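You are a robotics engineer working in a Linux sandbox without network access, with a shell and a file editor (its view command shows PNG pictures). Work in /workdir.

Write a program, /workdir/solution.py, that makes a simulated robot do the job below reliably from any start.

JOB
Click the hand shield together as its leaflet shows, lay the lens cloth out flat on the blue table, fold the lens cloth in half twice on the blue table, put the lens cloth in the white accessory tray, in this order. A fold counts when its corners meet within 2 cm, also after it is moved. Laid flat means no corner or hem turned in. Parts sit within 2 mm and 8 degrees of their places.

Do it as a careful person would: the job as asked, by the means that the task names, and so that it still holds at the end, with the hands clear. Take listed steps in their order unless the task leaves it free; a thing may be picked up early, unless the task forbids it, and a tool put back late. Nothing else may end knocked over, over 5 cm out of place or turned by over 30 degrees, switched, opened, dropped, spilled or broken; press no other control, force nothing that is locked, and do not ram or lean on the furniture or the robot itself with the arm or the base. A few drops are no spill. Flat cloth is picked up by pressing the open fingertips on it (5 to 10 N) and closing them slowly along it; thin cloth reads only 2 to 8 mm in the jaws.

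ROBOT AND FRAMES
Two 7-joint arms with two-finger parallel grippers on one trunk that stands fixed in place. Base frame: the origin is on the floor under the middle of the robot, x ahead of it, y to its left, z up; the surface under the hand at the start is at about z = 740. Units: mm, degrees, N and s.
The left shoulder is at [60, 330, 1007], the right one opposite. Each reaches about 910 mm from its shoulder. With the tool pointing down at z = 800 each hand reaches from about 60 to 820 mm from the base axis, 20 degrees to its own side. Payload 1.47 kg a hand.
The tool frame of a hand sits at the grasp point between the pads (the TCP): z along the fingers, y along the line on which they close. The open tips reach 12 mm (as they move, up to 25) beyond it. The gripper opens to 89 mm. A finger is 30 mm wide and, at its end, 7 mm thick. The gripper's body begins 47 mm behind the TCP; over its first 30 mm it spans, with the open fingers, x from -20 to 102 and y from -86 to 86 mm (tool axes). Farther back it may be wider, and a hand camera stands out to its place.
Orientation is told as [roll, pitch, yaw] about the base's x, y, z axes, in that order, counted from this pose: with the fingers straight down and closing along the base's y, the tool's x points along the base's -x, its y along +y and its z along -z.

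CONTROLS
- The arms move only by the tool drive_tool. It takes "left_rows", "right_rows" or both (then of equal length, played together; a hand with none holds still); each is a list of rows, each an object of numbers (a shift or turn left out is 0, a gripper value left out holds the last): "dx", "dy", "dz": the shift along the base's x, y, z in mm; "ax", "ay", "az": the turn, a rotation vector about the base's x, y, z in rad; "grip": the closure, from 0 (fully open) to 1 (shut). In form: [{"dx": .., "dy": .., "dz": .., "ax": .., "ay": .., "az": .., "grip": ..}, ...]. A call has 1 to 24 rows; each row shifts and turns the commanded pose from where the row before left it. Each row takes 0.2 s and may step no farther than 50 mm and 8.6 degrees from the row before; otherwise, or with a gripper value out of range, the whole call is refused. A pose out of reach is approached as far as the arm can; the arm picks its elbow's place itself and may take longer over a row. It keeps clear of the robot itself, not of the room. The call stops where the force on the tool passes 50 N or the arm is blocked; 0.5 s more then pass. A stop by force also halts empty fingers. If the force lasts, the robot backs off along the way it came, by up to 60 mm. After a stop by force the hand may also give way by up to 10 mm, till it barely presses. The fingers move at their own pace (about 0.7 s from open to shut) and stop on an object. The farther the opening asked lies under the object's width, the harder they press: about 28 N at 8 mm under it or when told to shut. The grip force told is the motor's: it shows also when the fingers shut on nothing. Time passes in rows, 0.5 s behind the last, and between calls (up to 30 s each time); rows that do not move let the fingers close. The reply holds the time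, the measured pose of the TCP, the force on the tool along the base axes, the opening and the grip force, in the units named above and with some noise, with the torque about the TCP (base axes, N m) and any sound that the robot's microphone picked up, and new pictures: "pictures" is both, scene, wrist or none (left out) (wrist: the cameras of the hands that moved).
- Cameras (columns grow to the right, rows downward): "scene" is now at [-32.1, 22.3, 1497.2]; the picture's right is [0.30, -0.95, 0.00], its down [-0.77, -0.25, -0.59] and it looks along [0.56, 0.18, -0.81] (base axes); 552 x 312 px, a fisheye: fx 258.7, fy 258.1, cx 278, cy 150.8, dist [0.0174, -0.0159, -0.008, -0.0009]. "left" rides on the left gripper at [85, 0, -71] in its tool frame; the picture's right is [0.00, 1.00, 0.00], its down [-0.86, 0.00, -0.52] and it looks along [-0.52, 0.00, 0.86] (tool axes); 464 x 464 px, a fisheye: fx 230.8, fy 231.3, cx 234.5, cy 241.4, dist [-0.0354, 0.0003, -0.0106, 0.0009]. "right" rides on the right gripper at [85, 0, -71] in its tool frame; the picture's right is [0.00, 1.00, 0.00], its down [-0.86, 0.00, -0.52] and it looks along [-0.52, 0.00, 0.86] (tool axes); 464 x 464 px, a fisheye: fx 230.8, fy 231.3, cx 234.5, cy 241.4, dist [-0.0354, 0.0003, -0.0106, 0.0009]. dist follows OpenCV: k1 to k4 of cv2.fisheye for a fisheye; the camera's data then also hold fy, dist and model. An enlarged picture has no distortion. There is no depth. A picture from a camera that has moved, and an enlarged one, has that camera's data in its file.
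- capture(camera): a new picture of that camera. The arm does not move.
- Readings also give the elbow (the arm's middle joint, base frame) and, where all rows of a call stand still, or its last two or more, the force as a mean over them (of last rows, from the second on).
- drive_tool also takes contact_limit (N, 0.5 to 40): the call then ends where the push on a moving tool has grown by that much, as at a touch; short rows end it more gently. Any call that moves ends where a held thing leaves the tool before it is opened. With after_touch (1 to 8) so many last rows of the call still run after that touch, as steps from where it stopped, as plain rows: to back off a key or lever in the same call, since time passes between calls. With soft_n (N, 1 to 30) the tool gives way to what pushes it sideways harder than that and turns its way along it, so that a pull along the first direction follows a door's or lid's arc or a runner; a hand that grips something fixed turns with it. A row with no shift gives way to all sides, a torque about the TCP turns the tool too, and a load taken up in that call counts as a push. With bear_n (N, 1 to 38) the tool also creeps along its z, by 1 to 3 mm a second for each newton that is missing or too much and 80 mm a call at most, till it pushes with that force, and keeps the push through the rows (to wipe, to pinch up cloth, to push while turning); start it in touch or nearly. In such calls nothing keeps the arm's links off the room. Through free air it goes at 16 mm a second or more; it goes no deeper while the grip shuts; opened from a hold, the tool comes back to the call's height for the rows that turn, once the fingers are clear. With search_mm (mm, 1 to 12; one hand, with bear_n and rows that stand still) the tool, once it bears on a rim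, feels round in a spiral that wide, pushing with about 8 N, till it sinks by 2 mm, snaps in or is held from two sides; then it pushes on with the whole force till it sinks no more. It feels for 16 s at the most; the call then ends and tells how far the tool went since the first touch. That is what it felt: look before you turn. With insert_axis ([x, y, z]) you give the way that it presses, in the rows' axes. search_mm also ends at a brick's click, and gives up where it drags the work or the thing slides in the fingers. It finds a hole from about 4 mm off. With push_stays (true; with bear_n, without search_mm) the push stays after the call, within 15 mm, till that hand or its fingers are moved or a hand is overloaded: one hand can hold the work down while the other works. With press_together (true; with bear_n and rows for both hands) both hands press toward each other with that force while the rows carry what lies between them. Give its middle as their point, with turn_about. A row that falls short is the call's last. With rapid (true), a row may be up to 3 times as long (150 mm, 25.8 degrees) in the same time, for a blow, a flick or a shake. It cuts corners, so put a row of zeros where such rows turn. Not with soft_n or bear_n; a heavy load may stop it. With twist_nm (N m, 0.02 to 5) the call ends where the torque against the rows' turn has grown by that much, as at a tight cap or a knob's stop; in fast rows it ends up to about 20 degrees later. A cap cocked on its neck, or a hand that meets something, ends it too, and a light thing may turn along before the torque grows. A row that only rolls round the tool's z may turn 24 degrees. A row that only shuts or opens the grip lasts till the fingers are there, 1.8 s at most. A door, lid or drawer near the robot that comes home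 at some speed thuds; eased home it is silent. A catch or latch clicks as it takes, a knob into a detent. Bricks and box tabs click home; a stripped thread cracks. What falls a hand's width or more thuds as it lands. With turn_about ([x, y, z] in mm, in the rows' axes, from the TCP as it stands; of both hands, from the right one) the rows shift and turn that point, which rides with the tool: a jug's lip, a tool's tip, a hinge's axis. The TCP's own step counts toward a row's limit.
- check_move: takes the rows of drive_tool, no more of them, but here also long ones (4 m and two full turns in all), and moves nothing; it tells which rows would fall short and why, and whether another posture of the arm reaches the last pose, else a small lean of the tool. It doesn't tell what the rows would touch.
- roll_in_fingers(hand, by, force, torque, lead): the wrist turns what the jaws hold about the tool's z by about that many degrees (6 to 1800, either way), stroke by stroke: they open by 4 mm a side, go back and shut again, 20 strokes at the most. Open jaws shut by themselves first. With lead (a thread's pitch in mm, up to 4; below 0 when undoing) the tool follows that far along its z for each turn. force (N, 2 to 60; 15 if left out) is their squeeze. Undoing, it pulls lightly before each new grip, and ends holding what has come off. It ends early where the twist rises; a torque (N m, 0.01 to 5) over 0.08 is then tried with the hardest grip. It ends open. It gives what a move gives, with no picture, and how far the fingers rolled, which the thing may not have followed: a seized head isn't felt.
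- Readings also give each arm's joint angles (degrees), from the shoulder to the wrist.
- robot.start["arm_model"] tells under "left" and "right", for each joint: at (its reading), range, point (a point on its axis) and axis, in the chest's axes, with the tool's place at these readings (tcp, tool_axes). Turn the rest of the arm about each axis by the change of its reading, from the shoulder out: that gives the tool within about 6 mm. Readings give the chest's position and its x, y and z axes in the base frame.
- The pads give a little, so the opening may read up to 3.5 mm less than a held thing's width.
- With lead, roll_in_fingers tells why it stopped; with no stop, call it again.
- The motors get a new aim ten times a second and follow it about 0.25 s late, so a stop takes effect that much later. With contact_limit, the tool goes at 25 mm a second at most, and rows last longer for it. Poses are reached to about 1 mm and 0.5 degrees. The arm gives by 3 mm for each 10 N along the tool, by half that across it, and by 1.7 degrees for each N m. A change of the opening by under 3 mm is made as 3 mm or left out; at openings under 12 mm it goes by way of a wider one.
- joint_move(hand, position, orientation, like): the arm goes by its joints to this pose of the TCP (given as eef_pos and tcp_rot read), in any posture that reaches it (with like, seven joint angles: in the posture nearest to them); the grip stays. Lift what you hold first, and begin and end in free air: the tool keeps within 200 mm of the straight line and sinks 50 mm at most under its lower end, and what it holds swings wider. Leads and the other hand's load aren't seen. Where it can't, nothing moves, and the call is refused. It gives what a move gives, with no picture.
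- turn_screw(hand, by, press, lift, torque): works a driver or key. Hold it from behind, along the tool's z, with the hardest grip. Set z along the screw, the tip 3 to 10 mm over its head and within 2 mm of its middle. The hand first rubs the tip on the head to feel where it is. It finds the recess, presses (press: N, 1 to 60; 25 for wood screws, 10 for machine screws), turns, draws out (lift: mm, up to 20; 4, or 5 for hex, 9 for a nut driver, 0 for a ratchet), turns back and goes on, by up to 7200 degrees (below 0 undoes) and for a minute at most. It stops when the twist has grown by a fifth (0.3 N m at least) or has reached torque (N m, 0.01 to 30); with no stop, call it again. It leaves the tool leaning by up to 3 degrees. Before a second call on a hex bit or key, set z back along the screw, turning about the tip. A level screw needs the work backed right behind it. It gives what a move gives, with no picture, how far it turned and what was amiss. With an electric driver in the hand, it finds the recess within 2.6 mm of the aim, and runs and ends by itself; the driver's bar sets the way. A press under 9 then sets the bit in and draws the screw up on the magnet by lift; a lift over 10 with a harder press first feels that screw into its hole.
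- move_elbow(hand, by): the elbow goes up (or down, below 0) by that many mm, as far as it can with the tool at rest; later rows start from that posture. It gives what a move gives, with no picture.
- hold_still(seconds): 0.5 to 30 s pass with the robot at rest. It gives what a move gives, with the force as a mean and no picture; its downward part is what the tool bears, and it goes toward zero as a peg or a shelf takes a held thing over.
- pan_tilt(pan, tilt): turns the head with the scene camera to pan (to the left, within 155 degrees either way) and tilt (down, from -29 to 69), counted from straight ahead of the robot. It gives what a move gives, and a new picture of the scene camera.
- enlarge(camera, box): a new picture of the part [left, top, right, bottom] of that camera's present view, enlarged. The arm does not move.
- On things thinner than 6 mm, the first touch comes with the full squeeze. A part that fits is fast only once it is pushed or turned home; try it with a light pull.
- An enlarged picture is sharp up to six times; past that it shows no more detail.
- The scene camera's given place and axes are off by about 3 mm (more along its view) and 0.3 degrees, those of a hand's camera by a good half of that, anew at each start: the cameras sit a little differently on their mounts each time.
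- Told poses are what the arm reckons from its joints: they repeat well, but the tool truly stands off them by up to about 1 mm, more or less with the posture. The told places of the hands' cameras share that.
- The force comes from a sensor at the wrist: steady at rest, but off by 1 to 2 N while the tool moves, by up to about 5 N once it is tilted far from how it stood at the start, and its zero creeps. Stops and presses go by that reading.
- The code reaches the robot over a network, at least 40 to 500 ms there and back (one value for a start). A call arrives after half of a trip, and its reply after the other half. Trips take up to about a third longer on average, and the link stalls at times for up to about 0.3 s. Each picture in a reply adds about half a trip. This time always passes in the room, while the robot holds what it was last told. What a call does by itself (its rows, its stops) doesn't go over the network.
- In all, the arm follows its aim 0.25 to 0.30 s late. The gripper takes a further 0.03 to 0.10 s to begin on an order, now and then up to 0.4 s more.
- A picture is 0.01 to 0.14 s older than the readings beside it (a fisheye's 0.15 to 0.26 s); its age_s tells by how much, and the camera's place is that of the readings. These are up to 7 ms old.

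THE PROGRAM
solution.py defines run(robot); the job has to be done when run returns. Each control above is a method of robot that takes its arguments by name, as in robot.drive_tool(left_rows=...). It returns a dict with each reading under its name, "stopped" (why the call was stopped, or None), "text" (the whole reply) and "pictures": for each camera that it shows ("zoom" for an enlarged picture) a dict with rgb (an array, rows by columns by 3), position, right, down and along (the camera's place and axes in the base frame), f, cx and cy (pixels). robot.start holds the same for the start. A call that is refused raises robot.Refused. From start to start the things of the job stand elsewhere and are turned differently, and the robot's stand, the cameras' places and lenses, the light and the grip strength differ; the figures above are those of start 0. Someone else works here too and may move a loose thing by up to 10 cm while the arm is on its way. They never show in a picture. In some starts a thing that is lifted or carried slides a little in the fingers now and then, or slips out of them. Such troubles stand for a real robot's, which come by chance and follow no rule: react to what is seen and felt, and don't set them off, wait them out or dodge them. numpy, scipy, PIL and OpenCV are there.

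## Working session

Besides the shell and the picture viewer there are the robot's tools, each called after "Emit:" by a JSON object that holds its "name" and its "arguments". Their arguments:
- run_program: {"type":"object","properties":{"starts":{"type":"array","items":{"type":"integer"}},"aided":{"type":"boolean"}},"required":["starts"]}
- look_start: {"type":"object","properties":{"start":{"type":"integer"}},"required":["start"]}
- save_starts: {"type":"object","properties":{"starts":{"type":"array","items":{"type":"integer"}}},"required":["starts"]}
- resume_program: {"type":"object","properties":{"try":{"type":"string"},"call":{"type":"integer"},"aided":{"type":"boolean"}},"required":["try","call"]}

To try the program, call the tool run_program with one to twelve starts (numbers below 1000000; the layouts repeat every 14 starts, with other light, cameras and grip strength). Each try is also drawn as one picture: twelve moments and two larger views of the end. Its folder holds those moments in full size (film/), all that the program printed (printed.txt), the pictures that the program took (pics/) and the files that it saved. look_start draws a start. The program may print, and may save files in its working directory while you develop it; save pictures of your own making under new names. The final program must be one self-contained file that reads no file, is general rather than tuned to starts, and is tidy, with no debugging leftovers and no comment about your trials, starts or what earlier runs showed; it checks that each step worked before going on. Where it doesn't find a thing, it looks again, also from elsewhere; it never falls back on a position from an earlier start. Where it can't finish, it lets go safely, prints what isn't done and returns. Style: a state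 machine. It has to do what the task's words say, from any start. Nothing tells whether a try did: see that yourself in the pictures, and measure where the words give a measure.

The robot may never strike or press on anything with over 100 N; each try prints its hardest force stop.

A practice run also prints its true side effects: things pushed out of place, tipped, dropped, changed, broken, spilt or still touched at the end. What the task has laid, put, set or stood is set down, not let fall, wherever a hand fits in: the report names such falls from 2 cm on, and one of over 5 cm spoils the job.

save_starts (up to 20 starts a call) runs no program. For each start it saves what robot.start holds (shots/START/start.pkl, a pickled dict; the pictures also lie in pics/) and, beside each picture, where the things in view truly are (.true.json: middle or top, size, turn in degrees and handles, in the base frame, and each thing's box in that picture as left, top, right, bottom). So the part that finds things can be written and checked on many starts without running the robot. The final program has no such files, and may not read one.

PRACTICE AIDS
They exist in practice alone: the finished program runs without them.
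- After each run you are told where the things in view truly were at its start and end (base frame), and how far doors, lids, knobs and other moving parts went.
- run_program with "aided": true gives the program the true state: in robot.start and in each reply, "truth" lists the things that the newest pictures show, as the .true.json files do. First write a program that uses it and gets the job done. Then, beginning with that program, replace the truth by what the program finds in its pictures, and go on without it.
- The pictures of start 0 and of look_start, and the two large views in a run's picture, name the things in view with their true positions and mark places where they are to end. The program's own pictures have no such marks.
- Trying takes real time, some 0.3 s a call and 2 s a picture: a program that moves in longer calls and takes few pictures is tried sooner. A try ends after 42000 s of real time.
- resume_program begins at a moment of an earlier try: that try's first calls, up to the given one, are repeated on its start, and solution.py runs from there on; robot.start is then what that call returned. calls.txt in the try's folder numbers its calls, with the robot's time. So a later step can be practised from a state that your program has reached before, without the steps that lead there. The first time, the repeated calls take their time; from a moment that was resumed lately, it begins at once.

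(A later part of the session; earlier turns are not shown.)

```bash
mkdir -p /workdir/dev; cd /workdir/dev; cat > base.py <<'EOF'
import math, pickle, os
import numpy as np, cv2
from scipy.spatial.transform import Rotation as Rot
R0 = np.diag([-1., 1., -1.])
def rpy(r): return Rot.from_euler('xyz', r, degrees=True).as_matrix() @ R0
def Rz(a): return Rot.from_euler('z', a, degrees=True).as_matrix()
def Ry(a): return Rot.from_euler('y', a, degrees=True).as_matrix()
def Rx(a): return Rot.from_euler('x', a, degrees=True).as_matrix()
class Bot:
    def __init__(s, robot):
        s.r = robot; s.last = robot.start; s.n = 0
    def pose(s, h):
        return np.array(s.last[h + '_eef_pos'], float), rpy(s.last[h + '_tcp_rot'])
    def rows(s, h, p, R, grip=None, step=45., turn=8., n=None):
        p0, Ra = s.pose(h)
        d = np.array(p, float) - p0
        w = Rot.from_matrix(R @ Ra.T).as_rotvec() if R is not None else np.zeros(3)
        n = n or max(1, math.ceil(np.linalg.norm(d) / step), math.ceil(np.degrees(np.linalg.norm(w)) / turn))
        row = dict(zip(('dx', 'dy', 'dz', 'ax', 'ay', 'az'), map(float, np.r_[d, w] / n)))
        if grip is not None: row['grip'] = grip
        return [dict(row) for _ in range(n)]
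    def drive(s, h, rows, **k):
        while rows:
            s.last = s.r.drive_tool(**{h + '_rows': rows[:24]}, **k); rows = rows[24:]
            if s.last['stopped']: break
        L = s.last
        print('t%.1f' % L['t'], h, L[h + '_eef_pos'], L[h + '_tcp_rot'], 'F', L[h + '_wrist_force'], 'T', L[h+'_torque'], 'w', L[h + '_grip_width'], L[h+'_grasp_force'], 'J', L[h+'_joint angles'], L['stopped'] or '', [l for l in L['text'].split('\n') if 'sound' in l or 'hear' in l] or '')
        return s.last
    def go(s, h, p, R=None, grip=None, step=45., turn=8., n=None, **k):
        return s.drive(h, s.rows(h, p, R, grip, step, turn, n), **k)
    def save(s, pic, name):
        pickle.dump(pic, open(name + '.pkl', 'wb')); return pic
    def cap(s, c, name=None):
        o = s.r.capture(camera=c); p = o['pictures'][c]
        if name: s.save(dict(p, truth=o.get('truth')), name)
        return p
    def zoom(s, c, box, name=None):
        o = s.r.enlarge(camera=c, box=[int(b) for b in box]); p = o['pictures']['zoom']
        if name: s.save(p, name)
        return p
def project(pic, P):
    P = np.asarray(P, float) - pic['position']
    x, y, z = P @ pic['right'], P @ pic['down'], P @ pic['along']
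    if pic.get('model') == 'fisheye':
        r = np.maximum(np.hypot(x, y), 1e-9); t = np.arctan2(r, z); k = pic['dist']; t2 = t * t
        s = t * (1 + t2 * (k[0] + t2 * (k[1] + t2 * (k[2] + t2 * k[3])))) / r
    else: s = 1 / z
    return np.stack([pic['cx'] + pic['f'] * x * s, pic['cy'] + pic.get('fy', pic['f']) * y * s], -1)
def boxof(pic, P, half):
    u = project(pic, P); H, W = pic['rgb'].shape[:2]
    return [max(0, u[0] - half), max(0, u[1] - half), min(W, u[0] + half), min(H, u[1] + half)]
EOF
cat > e1.py <<'EOF'
def run(robot):
    b = Bot(robot)
    b.go('left', [560, 281, 1050], Ry(-25) @ R0)
    b.go('left', [720, 281, 930], Ry(-25) @ R0)
    p = b.cap('left')
    b.zoom('left', boxof(p, [858, 281, 873], 190))
    for y in (430, 330, 230, 130):
        for x, z in ((890, 930), (820, 805)):
            b.zoom('left', boxof(p, [x, y, z], 55))
    b.go('left', [560, 400, 1050], R0)
    for P in ([640, 58, 860], [470, 58, 860], [570, -138, 860]):
        b.go('right', P, R0)
        p = b.cap('right')
        b.zoom('right', boxof(p, [P[0] - 20, P[1], 760], 110))
    b.last = robot.pan_tilt(pan=0, tilt=50)
    b.go('right', [400, -300, 1000], R0)
    p = b.cap('scene')
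    b.zoom('scene', boxof(p, [570, -20, 760], 70))
EOF
cat base.py e1.py > ../solution.py
```

```text
(no output)
```

Emit:
{"name": "run_program", "arguments": {"starts": [1], "aided": true}}

```text
start 1: the program ran to its end; ended at 15 s after 26 calls; force stops 0; side effects: none; picture: runs/003_start1/film.png
truly, at the start (base frame, mm): clear cover glass middle [690.0, -138.0, 759.0], turned -90.0 degrees; dark green filter glass middle [610.0, -138.0, 759.0], turned -90.0 degrees; clear cover glass middle [530.0, -138.0, 759.0], turned -90.0 degrees; yellow glass retainer middle [432.0, -171.0, 756.0], turned -151.0 degrees; black shield grip middle [434.0, 55.0, 771.0], turned 0.0 degrees; lens cloth middle [617.0, 288.0, 759.0], its own corners [[638.0, 390.0, 741.0], [673.0, 302.0, 743.0], [537.0, 215.0, 741.0], [530.0, 226.0, 741.0]], 24% lying open; blue table top [720.0, 340.0, 740.0], turned -90.0 degrees; white accessory tray top [570.0, 580.0, 744.0], turned -77.0 degrees; short kitting board middle [570.0, -20.0, 749.0], turned -90.0 degrees; shield leaflet middle [858.0, 281.0, 873.0], turned -88.0 degrees; white accessory tray middle [570.0, 580.0, 755.0], turned -77.0 degrees; hand shield middle [604.0, 58.0, 766.0], turned -90.0 degrees
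truly, at the end (base frame, mm): clear cover glass middle [690.0, -138.0, 759.0], turned -90.0 degrees; dark green filter glass middle [610.0, -138.0, 759.0], turned -90.0 degrees; clear cover glass middle [530.0, -138.0, 759.0], turned -90.0 degrees; yellow glass retainer middle [432.0, -171.0, 756.0], turned -151.0 degrees; black shield grip middle [434.0, 55.0, 771.0], turned 0.0 degrees; lens cloth middle [617.0, 288.0, 759.0], its own corners [[638.0, 390.0, 741.0], [673.0, 302.0, 743.0], [537.0, 215.0, 741.0], [530.0, 226.0, 741.0]], 24% lying open; blue table top [720.0, 340.0, 740.0], turned -90.0 degrees; white accessory tray top [570.0, 580.0, 744.0], turned -77.0 degrees; white accessory tray middle [570.0, 580.0, 755.0], turned -77.0 degrees; shield leaflet middle [858.0, 281.0, 873.0], turned -88.0 degrees; short kitting board middle [570.0, -20.0, 749.0], turned -90.0 degrees
t1.5 left [560.0, 281.2, 1049.9] [0.1, -25.0, 0.1] F [0.3, 0.0, -0.2] T [0.01, 0.05, 0.02] w 88.7 0.1 J [87.6, -40.8, -64.0, 122.2, -53.6, 61.5, -137.0]  
t3.2 left [719.7, 281.3, 928.7] [0.0, -24.9, 0.1] F [0.3, 0.5, 0.0] T [-0.06, 0.06, -0.02] w 88.7 0.2 J [131.0, -47.9, -109.2, 97.0, -65.1, 51.2, -138.1]  
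t5.8 left [559.9, 400.2, 1051.3] [-0.1, -0.2, -0.3] F [0.1, 0.4, 0.0] T [-0.03, 0.02, 0.0] w 88.7 0.1 J [101.9, -38.4, -84.6, 94.9, -38.1, 89.3, -161.1]  
t8.1 right [639.6, 58.2, 859.9] [-0.1, 0.1, 0.0] F [0.3, 0.0, -0.3] T [0.02, 0.03, 0.02] w 88.7 0.0 J [49.8, 60.7, -37.0, 49.1, 32.4, 78.2, -157.9]  
t9.8 right [471.2, 55.9, 859.9] [0.1, -0.2, -0.2] F [0.5, -0.3, 0.3] T [0.01, 0.05, -0.01] w 88.7 0.0 J [83.7, 33.5, -48.0, 101.9, 29.0, 57.5, -155.4]  
t11.9 right [569.7, -136.3, 860.4] [0.1, 0.2, 0.2] F [-0.2, 0.4, 0.4] T [-0.05, -0.03, 0.0] w 88.7 0.1 J [57.3, 27.0, -41.3, 107.0, 21.9, 54.2, -174.2]  
t15.2 right [399.8, -299.8, 1000.0] [0.0, -0.2, 0.2] F [-0.2, 0.1, 0.6] T [-0.03, -0.02, 0.0] w 88.7 0.1 J [53.9, -36.0, -39.6, 135.7, -22.9, 74.6, -153.7]
```

```bash
cd /workdir; ls -R runs/003_start1 | head -80; cat runs/003_start1/calls.txt | cut -c1-200
```

```text
runs/003_start1:
calls.txt
film
film.png
pics
printed.txt
solution.py

runs/003_start1/film:
00_0s.png
01_0s.png
02_6s.png
03_6s.png
04_12s.png
05_12s.png
06_13s.png
07_13s.png
08_15s.png
09_15s.png
10_15s.png
11_15s.png

runs/003_start1/pics:
000_left.json
000_left.png
000_right.json
000_right.png
000_scene.json
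000_scene.png
003_left.json
003_left.png
004_zoom.json
004_zoom.png
005_zoom.json
005_zoom.png
006_zoom.json
006_zoom.png
007_zoom.json
007_zoom.png
008_zoom.json
008_zoom.png
009_zoom.json
009_zoom.png
010_zoom.json
010_zoom.png
011_zoom.json
011_zoom.png
012_zoom.json
012_zoom.png
016_right.json
016_right.png
017_zoom.json
017_zoom.png
019_right.json
019_right.png
020_zoom.json
020_zoom.png
023_right.json
023_right.png
024_zoom.json
024_zoom.png
025_scene.json
025_scene.png
027_scene.json
027_scene.png
028_zoom.json
028_zoom.png
1 1.5 s drive_tool
2 3.2 s drive_tool
3 3.2 s capture
4 3.3 s enlarge
5 3.4 s enlarge
6 3.5 s enlarge
7 3.5 s enlarge
8 3.6 s enlarge
9 3.7 s enlarge
10 3.8 s enlarge
11 3.9 s enlarge
12 4.0 s enlarge
13 5.8 s drive_tool
14 8.1 s drive_tool
15 8.2 s capture
16 8.4 s enlarge
17 9.8 s drive_tool
18 9.8 s capture
19 9.9 s enlarge
20 11.9 s drive_tool
21 11.9 s capture
22 12.0 s enlarge
23 13.2 s pan_tilt
24 15.2 s drive_tool
25 15.2 s capture
26 15.3 s enlarge
```

View /workdir/runs/003_start1/film.png

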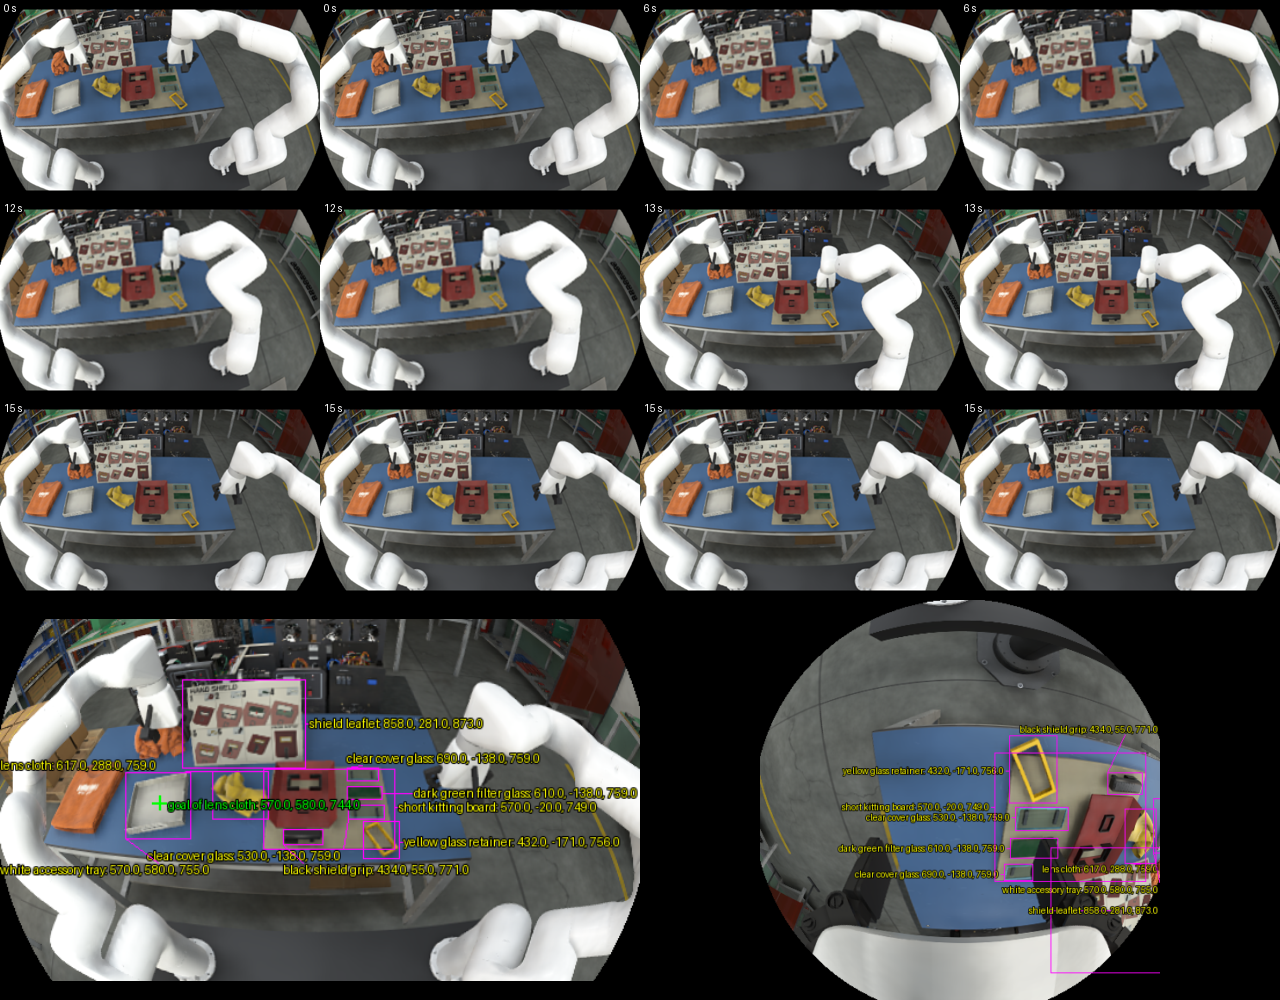

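View /workdir/runs/003_start1/pics/004_zoom.png

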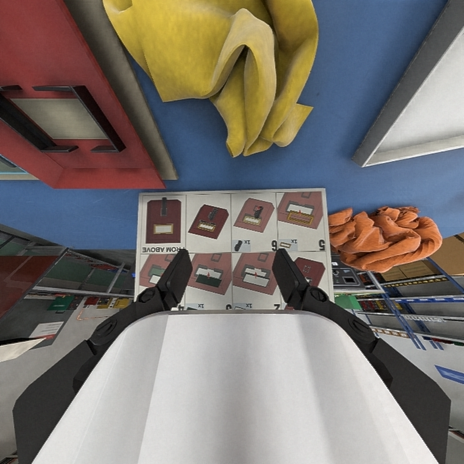

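```bash
cd /workdir; cat runs/003_start1/pics/005_zoom.json; cat > dev/mont.py <<'EOF'
import sys
from PIL import Image, ImageDraw
def mont(files, out, cols=4, size=None, rot=0, label=True):
    ims=[Image.open(f).convert('RGB').rotate(rot) for f in files]
    if size: ims=[im.resize((size, int(size*im.height/im.width)), Image.LANCZOS) for im in ims]
    w=max(i.width for i in ims); h=max(i.height for i in ims)
    W=Image.new('RGB',(w*min(cols,len(ims)),h*((len(ims)+cols-1)//cols)))
    for i,im in enumerate(ims):
        if label: ImageDraw.Draw(im).text((3,3),'/'.join(files[i].replace('/pics','').split('/')[-2:]),fill=(255,0,255))
        W.paste(im,((i%cols)*w,(i//cols)*h))
    W.save(out)
if __name__=='__main__':
    out,cols,size,rot=sys.argv[1:5]
    mont(sys.argv[5:],out,int(cols),int(size),int(rot))
EOF
cd runs/003_start1/pics; python3 /workdir/dev/mont.py /workdir/pics/m.png 4 0 180 005_zoom.png 007_zoom.png 009_zoom.png 011_zoom.png 006_zoom.png 008_zoom.png 010_zoom.png 012_zoom.png; python3 /workdir/dev/mont.py /workdir/pics/m2.png 4 0 0 017_zoom.png 020_zoom.png 024_zoom.png 028_zoom.png
```

```text
{"position": [613.3, 282.2, 957.3], "right": [-0.0021, 1.0, 0.0016], "down": [0.5583, -0.0001, 0.8296], "along": [0.8296, 0.0027, -0.5583], "f": 449.7, "cx": -121.0, "cy": -87.8, "age_s": 0.242}
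```

View /workdir/pics/m.png

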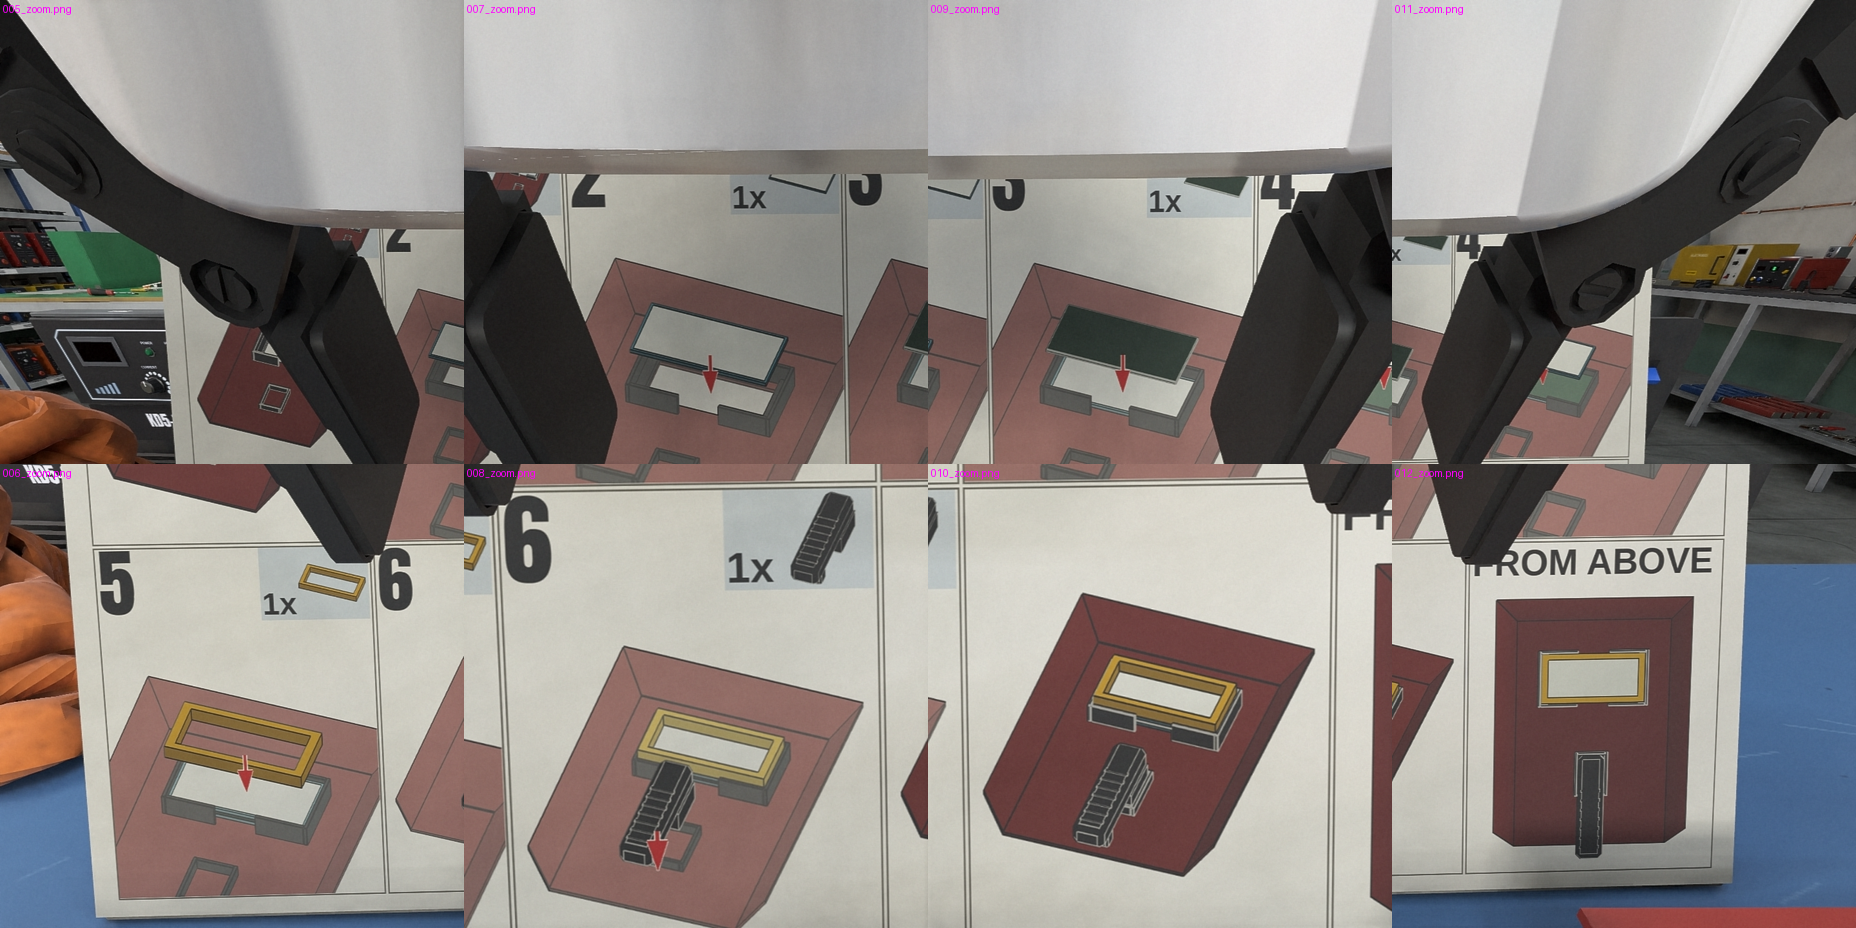

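View /workdir/pics/m2.png

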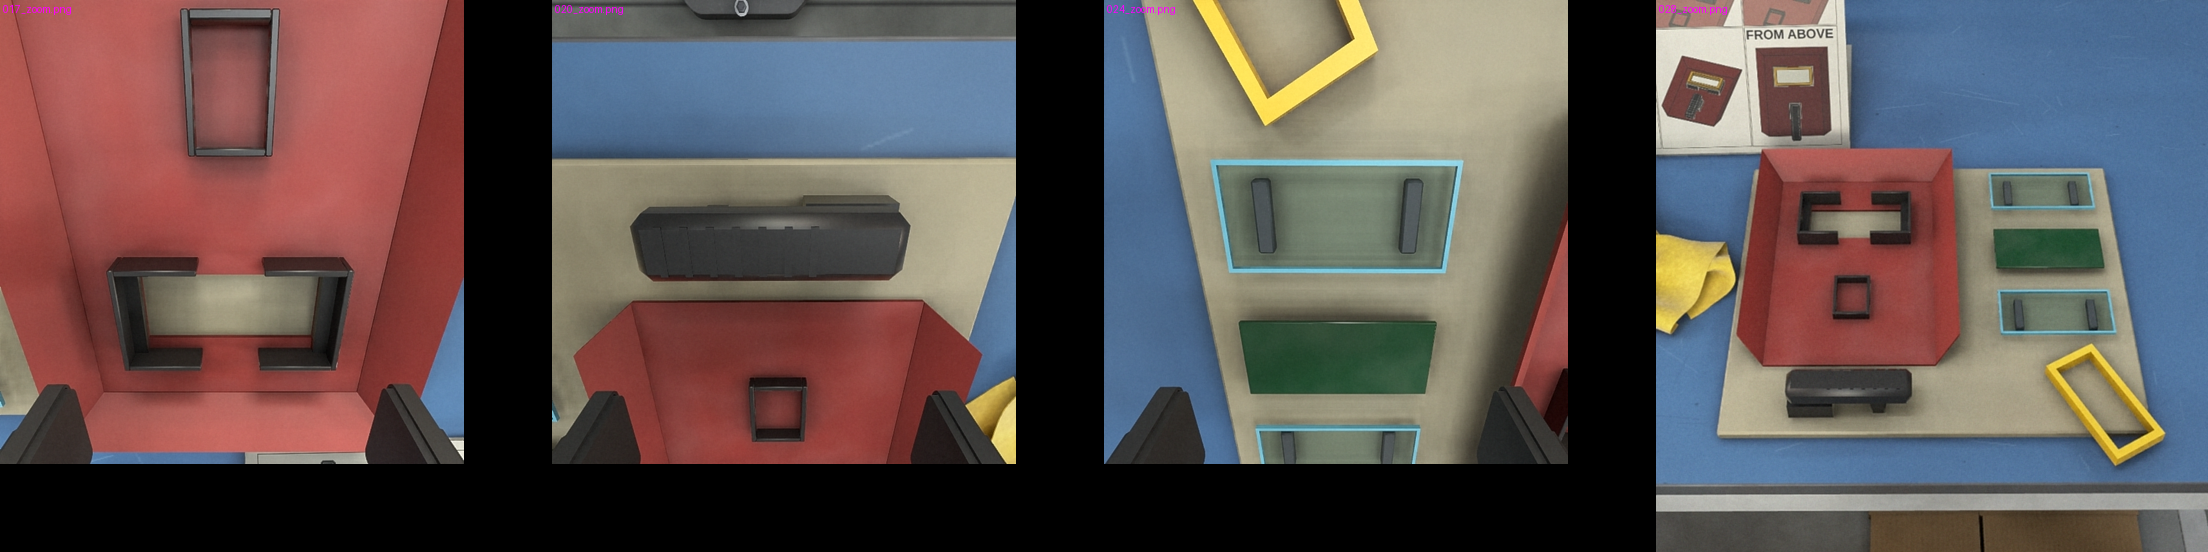

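```bash
cd /workdir/dev; cat > e2.py <<'EOF'
def run(robot):
    b = Bot(robot)
    T = {t['name']: t for t in robot.start['truth']['things']} if isinstance(robot.start['truth'], dict) else {t['name']: t for t in robot.start['truth']}
    print(robot.start['truth'])
    b.go('left', [450, 560, 1050], R0)
    b.go('right', [400, -330, 1000], R0)
    b.last = robot.pan_tilt(pan=15, tilt=48)
    p = b.last['pictures']['scene']
    B = np.array(T['short kitting board']['centre'])
    b.zoom('scene', boxof(p, B + [290, 300, 124], 60))
    b.zoom('scene', boxof(p, B + [320, 400, 210], 30))
    b.zoom('scene', boxof(p, B + [320, 200, 210], 30))
    G = np.array(T['black shield grip']['centre'])
    b.zoom('scene', boxof(p, G, 30))
    b.zoom('scene', boxof(p, T['lens cloth']['centre'], 50))
    for yaw, lean in ((0, 0), (0, -25), (90, -20), (-90, -20), (180, 0)):
        R = Rz(yaw) @ Ry(lean) @ R0
        cam = R @ np.array([85, 0, -71.]); along = R @ np.array([-.52, 0, .86])
        along = Rz(yaw) @ Ry(8) @ Rz(-yaw) @ along
        P = G - 210 * along - cam
        try:
            b.last = robot.joint_move(hand='right', position=[float(v) for v in P + [0, 0, 60]], orientation=[0, lean, yaw])
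        except robot.Refused as e:
            print(e); continue
        b.go('right', P, R)
        p = b.cap('right')
        b.zoom('right', boxof(p, G, 85), f'grip_{int(G[0])}_{yaw}_{lean}')
        b.go('right', P + [0, 0, 100], R)
EOF
cat base.py e2.py > ../solution.py
```

```text
(no output)
```

Emit:
{"name": "run_program", "arguments": {"starts": [1,0,10], "aided": true}}

```text
start 1: the program ran to its end; ended at 32 s after 33 calls; force stops 0; side effects: none; picture: runs/004_start1/film.png
truly, at the start (base frame, mm): clear cover glass middle [690.0, -138.0, 759.0], turned -90.0 degrees; dark green filter glass middle [610.0, -138.0, 759.0], turned -90.0 degrees; clear cover glass middle [530.0, -138.0, 759.0], turned -90.0 degrees; yellow glass retainer middle [432.0, -171.0, 756.0], turned -151.0 degrees; black shield grip middle [434.0, 55.0, 771.0], turned 0.0 degrees; lens cloth middle [617.0, 288.0, 759.0], its own corners [[638.0, 390.0, 741.0], [673.0, 302.0, 743.0], [537.0, 215.0, 741.0], [530.0, 226.0, 741.0]], 24% lying open; blue table top [720.0, 340.0, 740.0], turned -90.0 degrees; white accessory tray top [570.0, 580.0, 744.0], turned -77.0 degrees; short kitting board middle [570.0, -20.0, 749.0], turned -90.0 degrees; shield leaflet middle [858.0, 281.0, 873.0], turned -88.0 degrees; white accessory tray middle [570.0, 580.0, 755.0], turned -77.0 degrees; hand shield middle [604.0, 58.0, 766.0], turned -90.0 degrees
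truly, at the end (base frame, mm): clear cover glass middle [690.0, -138.0, 759.0], turned -90.0 degrees; dark green filter glass middle [610.0, -138.0, 759.0], turned -90.0 degrees; clear cover glass middle [530.0, -138.0, 759.0], turned -90.0 degrees; yellow glass retainer middle [432.0, -171.0, 756.0], turned -151.0 degrees; black shield grip middle [434.0, 55.0, 771.0], turned 0.0 degrees; lens cloth middle [617.0, 288.0, 759.0], its own corners [[638.0, 390.0, 741.0], [673.0, 302.0, 743.0], [537.0, 215.0, 741.0], [530.0, 226.0, 741.0]], 24% lying open; blue table top [720.0, 340.0, 740.0], turned -90.0 degrees; white accessory tray top [570.0, 580.0, 744.0], turned -77.0 degrees; short kitting board middle [570.0, -20.0, 749.0], turned -90.0 degrees; hand shield middle [604.0, 58.0, 766.0], turned -90.0 degrees; white accessory tray middle [570.0, 580.0, 755.0], turned -77.0 degrees
ray', 'top': [570.0, 580.0, 744.0], 'size': [210.0, 210.0], 'yaw': -77.0}, {'name': 'short kitting board', 'centre': [570.0, -20.0, 749.0], 'size': [385.0, 330.0, 18.0], 'yaw': -90.0, 'tilt': 0, 'foot_top_z': [740.0, 758.0]}, {'name': 'shield leaflet', 'centre': [858.0, 281.0, 873.0], 'size': [420.0, 193.0, 265.0], 'yaw': -88.0, 'tilt': 0, 'foot_top_z': [740.0, 1005.0]}, {'name': 'white accessory tray', 'centre': [570.0, 580.0, 755.0], 'size': [220.0, 220.0, 30.0], 'yaw': -77.0, 'tilt': 0, 'foot_top_z': [740.0, 770.0]}, {'name': 'hand shield', 'centre': [604.0, 58.0, 766.0], 'size': [204.0, 257.0, 32.0], 'yaw': -90.0, 'tilt': 0, 'foot_top_z': [750.0, 782.0]}]
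t1.8 left [450.3, 559.7, 1050.8] [-0.1, -0.2, 0.0] F [0.3, -0.2, 0.2] T [0.0, 0.03, 0.0] w 88.7 0.0 J [71.7, -52.7, -67.8, 105.1, -47.9, 97.4, -172.7]  
t3.3 right [399.5, -330.2, 999.7] [0.1, 0.0, 0.1] F [0.2, 0.2, 0.2] T [-0.04, 0.02, 0.01] w 88.7 0.1 J [62.9, -44.9, -48.4, 134.9, -32.2, 80.2, -149.7]  
t9.5 right [435.7, 56.8, 893.2] [0.0, 0.0, -0.1] F [-0.1, 0.2, -0.2] T [-0.04, -0.02, 0.0] w 88.7 0.1 J [37.9, 17.5, 8.7, 107.3, -3.2, 55.4, -131.9]  
t10.8 right [435.8, 54.5, 993.4] [-0.1, 0.1, -0.1] F [-0.1, -0.1, -0.4] T [0.0, -0.01, 0.0] w 88.7 0.1 J [36.8, 12.4, 9.8, 97.4, -2.2, 70.5, -132.7]  
t13.1 right [384.9, 55.5, 883.6] [0.0, -24.9, 0.0] F [0.0, 0.3, 0.5] T [-0.06, 0.02, -0.02] w 88.7 0.2 J [57.0, 5.6, -1.6, 129.8, -36.4, 35.5, -96.1]  
t14.5 right [383.2, 54.0, 983.8] [0.0, -24.8, 0.1] F [0.3, 0.5, -0.1] T [-0.08, 0.04, -0.03] w 88.7 0.1 J [56.8, -3.5, 0.5, 123.5, -27.6, 49.5, -106.5]  
t20.6 right [434.0, 14.2, 886.6] [0.2, -20.1, 89.8] F [-0.3, 0.3, 0.4] T [-0.05, -0.06, -0.02] w 88.7 0.1 J [40.1, 6.2, -1.9, 127.7, 27.5, 36.7, 107.5]  
t21.9 right [433.3, 14.4, 988.2] [0.2, -20.1, 89.7] F [-0.1, 0.6, 0.3] T [-0.07, -0.02, -0.01] w 88.7 0.1 J [39.2, -1.9, -2.3, 120.0, 20.5, 51.4, 115.8]  
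t26.5 right [434.1, 96.0, 887.2] [0.2, -20.1, -90.1] F [0.0, 0.3, 0.7] T [-0.03, 0.0, 0.01] w 88.7 0.0 J [42.4, 37.4, 16.1, 77.5, -20.8, 84.0, -27.7]  
t27.8 right [433.5, 94.4, 987.1] [0.1, -20.0, -90.0] F [0.2, 0.3, -0.2] T [-0.07, 0.04, 0.01] w 88.7 0.1 J [43.6, 34.9, 16.5, 65.3, -19.9, 98.2, -31.2]  
t30.9 right [432.9, 55.3, 894.1] [0.3, -0.2, 179.9] F [-0.2, 0.4, 0.6] T [-0.05, -0.04, 0.01] w 88.7 0.2 J [81.0, 21.2, -39.1, 107.2, 15.7, 57.4, 35.2]  
t32.2 right [431.1, 54.3, 993.8] [0.0, 0.2, -179.5] F [0.0, 0.3, 0.1] T [-0.04, 0.0, 0.0] w 88.7 0.1 J [81.5, 14.3, -39.9, 98.3, 9.6, 70.7, 38.9]

start 0: the program ran to its end; ended at 33 s after 29 calls; force stops 0; side effects: none; picture: runs/004_start0/film.png
truly, at the start (base frame, mm): clear cover glass middle [640.0, 12.0, 759.0], turned -90.0 degrees; dark green filter glass middle [560.0, 12.0, 759.0], turned -90.0 degrees; clear cover glass middle [480.0, 12.0, 759.0], turned -90.0 degrees; yellow glass retainer middle [360.0, -14.0, 756.0], turned 65.0 degrees; black shield grip middle [346.0, 214.0, 762.0], turned 180.0 degrees; lens cloth middle [489.0, 511.0, 760.0], its own corners [[486.0, 614.0, 741.0], [547.0, 531.0, 741.0], [427.0, 400.0, 741.0], [446.0, 423.0, 780.0]], 22% lying open; blue table top [670.0, 490.0, 740.0], turned -90.0 degrees; white accessory tray top [519.0, 743.0, 744.0], turned -71.0 degrees; short kitting board middle [520.0, 130.0, 749.0], turned -90.0 degrees; hand shield middle [554.0, 208.0, 766.0], turned -90.0 degrees
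truly, at the end (base frame, mm): clear cover glass middle [640.0, 12.0, 759.0], turned -90.0 degrees; dark green filter glass middle [560.0, 12.0, 759.0], turned -90.0 degrees; clear cover glass middle [480.0, 12.0, 759.0], turned -90.0 degrees; yellow glass retainer middle [360.0, -14.0, 756.0], turned 65.0 degrees; black shield grip middle [346.0, 214.0, 762.0], turned 180.0 degrees; lens cloth middle [489.0, 511.0, 760.0], its own corners [[486.0, 614.0, 741.0], [547.0, 531.0, 741.0], [427.0, 400.0, 741.0], [446.0, 423.0, 780.0]], 22% lying open; blue table top [670.0, 490.0, 740.0], turned -90.0 degrees; white accessory tray top [519.0, 743.0, 744.0], turned -71.0 degrees; short kitting board middle [520.0, 130.0, 749.0], turned -90.0 degrees; hand shield middle [554.0, 208.0, 766.0], turned -90.0 degrees; white accessory tray middle [519.0, 743.0, 755.0], turned -71.0 degrees
eld grip', 'centre': [346.0, 214.0, 762.0], 'size': [28.0, 110.0, 42.0], 'yaw': 180.0, 'tilt': 104, 'foot_top_z': [740.0, 784.0]}, {'name': 'lens cloth', 'centre': [489.0, 511.0, 760.0], 'corners': [[539.0, 602.0, 745.0], [486.0, 614.0, 741.0], [427.0, 400.0, 741.0], [517.0, 412.0, 753.0]], 'top_z': 798.0, 'own_corners': [[486.0, 614.0, 741.0], [547.0, 531.0, 741.0], [427.0, 400.0, 741.0], [446.0, 423.0, 780.0]], 'lies_open': 0.22}, {'name': 'blue table', 'top': [670.0, 490.0, 740.0], 'size': [1580.0, 700.0], 'yaw': -90.0}, {'name': 'white accessory tray', 'top': [519.0, 743.0, 744.0], 'size': [210.0, 210.0], 'yaw': -71.0}, {'name': 'short kitting board', 'centre': [520.0, 130.0, 749.0], 'size': [385.0, 330.0, 18.0], 'yaw': -90.0, 'tilt': 0, 'foot_top_z': [740.0, 758.0]}, {'name': 'hand shield', 'centre': [554.0, 208.0, 766.0], 'size': [204.0, 257.0, 32.0], 'yaw': -90.0, 'tilt': 0, 'foot_top_z':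 [750.0, 782.0]}]
t1.5 left [449.7, 560.6, 1050.8] [0.0, 0.0, -0.1] F [-0.5, -0.5, 0.6] T [0.06, -0.07, 0.0] w 88.9 0.1 J [-43.5, -5.3, 12.3, 108.8, 1.2, 76.3, 148.3]  
t3.6 right [399.5, -330.1, 999.8] [0.2, 0.0, 0.1] F [0.2, 0.3, 0.0] T [-0.06, 0.03, 0.0] w 88.9 0.1 J [13.5, -27.2, -11.6, 136.8, -5.4, 70.1, -175.1]  
t11.4 right [346.9, 214.1, 884.9] [0.0, -0.1, 0.2] F [0.1, 0.1, 0.0] T [-0.03, 0.0, -0.01] w 88.9 0.1 J [58.4, 32.4, 4.9, 86.2, -3.2, 61.5, -116.1]  
t13.4 right [347.9, 214.5, 984.5] [0.0, 0.3, -0.4] F [0.0, 0.1, -0.1] T [-0.01, -0.01, -0.01] w 88.9 0.0 J [59.5, 29.4, 3.6, 74.2, -1.5, 76.7, -116.7]  
t16.3 right [296.0, 213.5, 874.3] [-0.1, -25.2, -0.1] F [0.4, 0.1, -0.1] T [-0.01, 0.04, -0.01] w 88.9 0.0 J [78.1, 24.8, -5.0, 103.6, -30.2, 48.5, -86.6]  
t18.3 right [295.6, 213.6, 974.6] [0.4, -25.1, 0.3] F [0.1, 0.5, -0.4] T [-0.07, -0.02, -0.03] w 88.9 0.0 J [76.7, 17.8, -2.5, 97.2, -26.9, 60.3, -93.4]  
t24.5 right [347.0, 173.7, 878.1] [0.1, -20.0, 90.1] F [-0.3, 0.4, -0.5] T [-0.04, -0.04, -0.03] w 88.9 0.1 J [105.6, 26.7, -52.4, 113.7, 50.2, 41.9, 113.1]  
t26.8 right [344.7, 173.4, 978.2] [0.0, -20.0, 89.7] F [-0.3, 0.7, -0.4] T [-0.08, -0.03, -0.02] w 88.9 0.1 J [114.3, 18.1, -63.0, 108.6, 36.1, 51.1, 125.0]  
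it found no way there; nothing moved
t30.5 right [343.9, 213.3, 885.6] [0.0, -0.3, 179.7] F [-0.1, 0.0, -0.2] T [-0.02, 0.0, -0.01] w 88.9 0.0 J [63.8, 32.0, -1.9, 86.4, 1.5, 61.7, 61.8]  
t32.5 right [343.7, 214.2, 984.1] [0.2, 0.0, 179.7] F [0.1, 0.5, -0.2] T [-0.08, 0.02, 0.0] w 88.9 0.1 J [63.7, 28.9, -1.7, 75.0, 0.7, 76.3, 62.3]

start 10: the program ran to its end; ended at 37 s after 29 calls; force stops 0; side effects: none; picture: runs/004_start10/film.png
truly, at the start (base frame, mm): clear cover glass middle [640.0, 12.0, 759.0], turned -90.0 degrees; dark green filter glass middle [560.0, 12.0, 759.0], turned -90.0 degrees; clear cover glass middle [480.0, 12.0, 759.0], turned -90.0 degrees; yellow glass retainer middle [355.0, -69.0, 753.0], turned 83.0 degrees; black shield grip middle [374.0, 258.0, 764.0], turned 21.0 degrees; lens cloth middle [520.0, 543.0, 760.0], its own corners [[517.0, 641.0, 741.0], [579.0, 552.0, 741.0], [447.0, 447.0, 742.0], [474.0, 462.0, 744.0]], 26% lying open; blue table top [670.0, 490.0, 740.0], turned -90.0 degrees; white accessory tray top [512.0, 785.0, 744.0], turned -105.0 degrees; hand shield middle [554.0, 208.0, 766.0], turned -90.0 degrees; short kitting board middle [520.0, 130.0, 749.0], turned -90.0 degrees
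truly, at the end (base frame, mm): clear cover glass middle [640.0, 12.0, 759.0], turned -90.0 degrees; dark green filter glass middle [560.0, 12.0, 759.0], turned -90.0 degrees; clear cover glass middle [480.0, 12.0, 759.0], turned -90.0 degrees; yellow glass retainer middle [355.0, -69.0, 753.0], turned 83.0 degrees; black shield grip middle [374.0, 258.0, 764.0], turned 21.0 degrees; lens cloth middle [520.0, 543.0, 760.0], its own corners [[517.0, 641.0, 741.0], [579.0, 552.0, 741.0], [447.0, 447.0, 742.0], [474.0, 462.0, 744.0]], 26% lying open; blue table top [670.0, 490.0, 740.0], turned -90.0 degrees; white accessory tray top [512.0, 785.0, 744.0], turned -105.0 degrees; hand shield middle [554.0, 208.0, 766.0], turned -90.0 degrees; short kitting board middle [520.0, 130.0, 749.0], turned -90.0 degrees; white accessory tray middle [512.0, 785.0, 755.0], turned -105.0 degrees; shield leaflet middle [803.0, 402.0, 873.0], turned -91.0 degrees
ld grip', 'centre': [374.0, 258.0, 764.0], 'size': [28.0, 110.0, 42.0], 'yaw': 21.0, 'tilt': 90, 'foot_top_z': [750.0, 778.0]}, {'name': 'lens cloth', 'centre': [520.0, 543.0, 760.0], 'corners': [[572.0, 637.0, 744.0], [523.0, 654.0, 741.0], [447.0, 447.0, 742.0], [555.0, 442.0, 743.0]], 'top_z': 807.0, 'own_corners': [[517.0, 641.0, 741.0], [579.0, 552.0, 741.0], [447.0, 447.0, 742.0], [474.0, 462.0, 744.0]], 'lies_open': 0.26}, {'name': 'blue table', 'top': [670.0, 490.0, 740.0], 'size': [1580.0, 700.0], 'yaw': -90.0}, {'name': 'white accessory tray', 'top': [512.0, 785.0, 744.0], 'size': [210.0, 210.0], 'yaw': -105.0}, {'name': 'hand shield', 'centre': [554.0, 208.0, 766.0], 'size': [204.0, 257.0, 32.0], 'yaw': -90.0, 'tilt': 0, 'foot_top_z': [750.0, 782.0]}, {'name': 'short kitting board', 'centre': [520.0, 130.0, 749.0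], 'size': [385.0, 330.0, 18.0], 'yaw': -90.0, 'tilt': 0, 'foot_top_z': [740.0, 758.0]}]
t2.1 left [450.6, 560.3, 1050.1] [-0.4, 0.2, -0.1] F [-0.2, -0.5, 0.5] T [0.05, -0.06, 0.0] w 88.8 0.1 J [72.3, -52.9, -68.1, 104.6, -48.0, 97.9, -172.7]  
t4.3 right [399.4, -329.7, 999.4] [0.2, 0.0, 0.0] F [-0.2, 0.5, -0.2] T [-0.07, -0.01, 0.01] w 88.8 0.0 J [23.5, -28.6, -19.9, 136.8, -9.8, 70.5, -170.9]  
t11.9 right [377.2, 257.2, 888.1] [0.1, 0.0, -0.1] F [-0.6, 0.0, 0.8] T [-0.02, -0.09, 0.0] w 88.8 0.0 J [58.4, 44.6, 5.3, 65.5, -3.9, 70.0, -116.4]  
t14.3 right [375.3, 258.3, 986.2] [0.1, 0.0, -0.1] F [-0.1, 0.0, 0.1] T [0.0, -0.03, 0.01] w 88.8 0.1 J [58.8, 45.2, 6.3, 48.3, -4.4, 86.5, -116.4]  
t17.2 right [324.0, 258.1, 876.3] [0.1, -25.0, -0.1] F [0.2, 0.5, 0.1] T [-0.05, 0.03, -0.04] w 88.8 0.1 J [73.7, 33.8, -1.3, 89.2, -29.4, 52.9, -90.1]  
t19.6 right [323.0, 257.5, 976.6] [-0.2, -24.9, 0.1] F [-0.2, -0.1, -0.2] T [0.02, -0.04, 0.01] w 88.8 0.1 J [75.0, 28.5, -2.0, 81.3, -25.4, 65.2, -97.0]  
t26.9 right [374.4, 218.1, 880.9] [-0.1, -20.0, 89.7] F [-0.3, -0.3, 0.1] T [0.02, -0.02, 0.0] w 88.8 0.1 J [86.8, 29.9, -33.8, 101.7, 41.0, 41.9, 120.9]  
t30.0 right [373.1, 218.4, 980.5] [-0.2, -20.3, 90.2] F [0.2, -0.1, 0.1] T [-0.01, 0.04, 0.02] w 88.8 0.0 J [88.6, 22.7, -37.4, 95.5, 31.8, 52.7, 128.6]  
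it found no way there; nothing moved
t34.5 right [372.4, 257.6, 888.2] [0.2, 0.1, 179.8] F [-0.3, -0.3, 0.7] T [0.05, -0.07, 0.0] w 88.8 0.0 J [53.9, 45.0, 13.4, 65.7, -10.2, 70.5, 67.1]  
t37.0 right [370.9, 258.6, 986.4] [-0.1, 0.3, -179.7] F [-0.2, -0.2, 0.1] T [0.03, -0.03, 0.0] w 88.8 0.1 J [55.7, 44.5, 13.4, 50.2, -9.6, 85.8, 65.7]
```

Emit:
{"name": "save_starts", "arguments": {"starts": [14,15,24,28,38,1400,1410]}}

```text
shots/14: start.pkl, pics/000_scene.true.json, pics/000_right.true.json, pics/000_left.true.json
shots/15: start.pkl, pics/000_scene.true.json, pics/000_right.true.json, pics/000_left.true.json
shots/24: start.pkl, pics/000_scene.true.json, pics/000_right.true.json, pics/000_left.true.json
shots/28: start.pkl, pics/000_scene.true.json, pics/000_right.true.json, pics/000_left.true.json
shots/38: start.pkl, pics/000_scene.true.json, pics/000_right.true.json, pics/000_left.true.json
shots/1400: start.pkl, pics/000_scene.true.json, pics/000_right.true.json, pics/000_left.true.json
shots/1410: start.pkl, pics/000_scene.true.json, pics/000_right.true.json, pics/000_left.true.json
```

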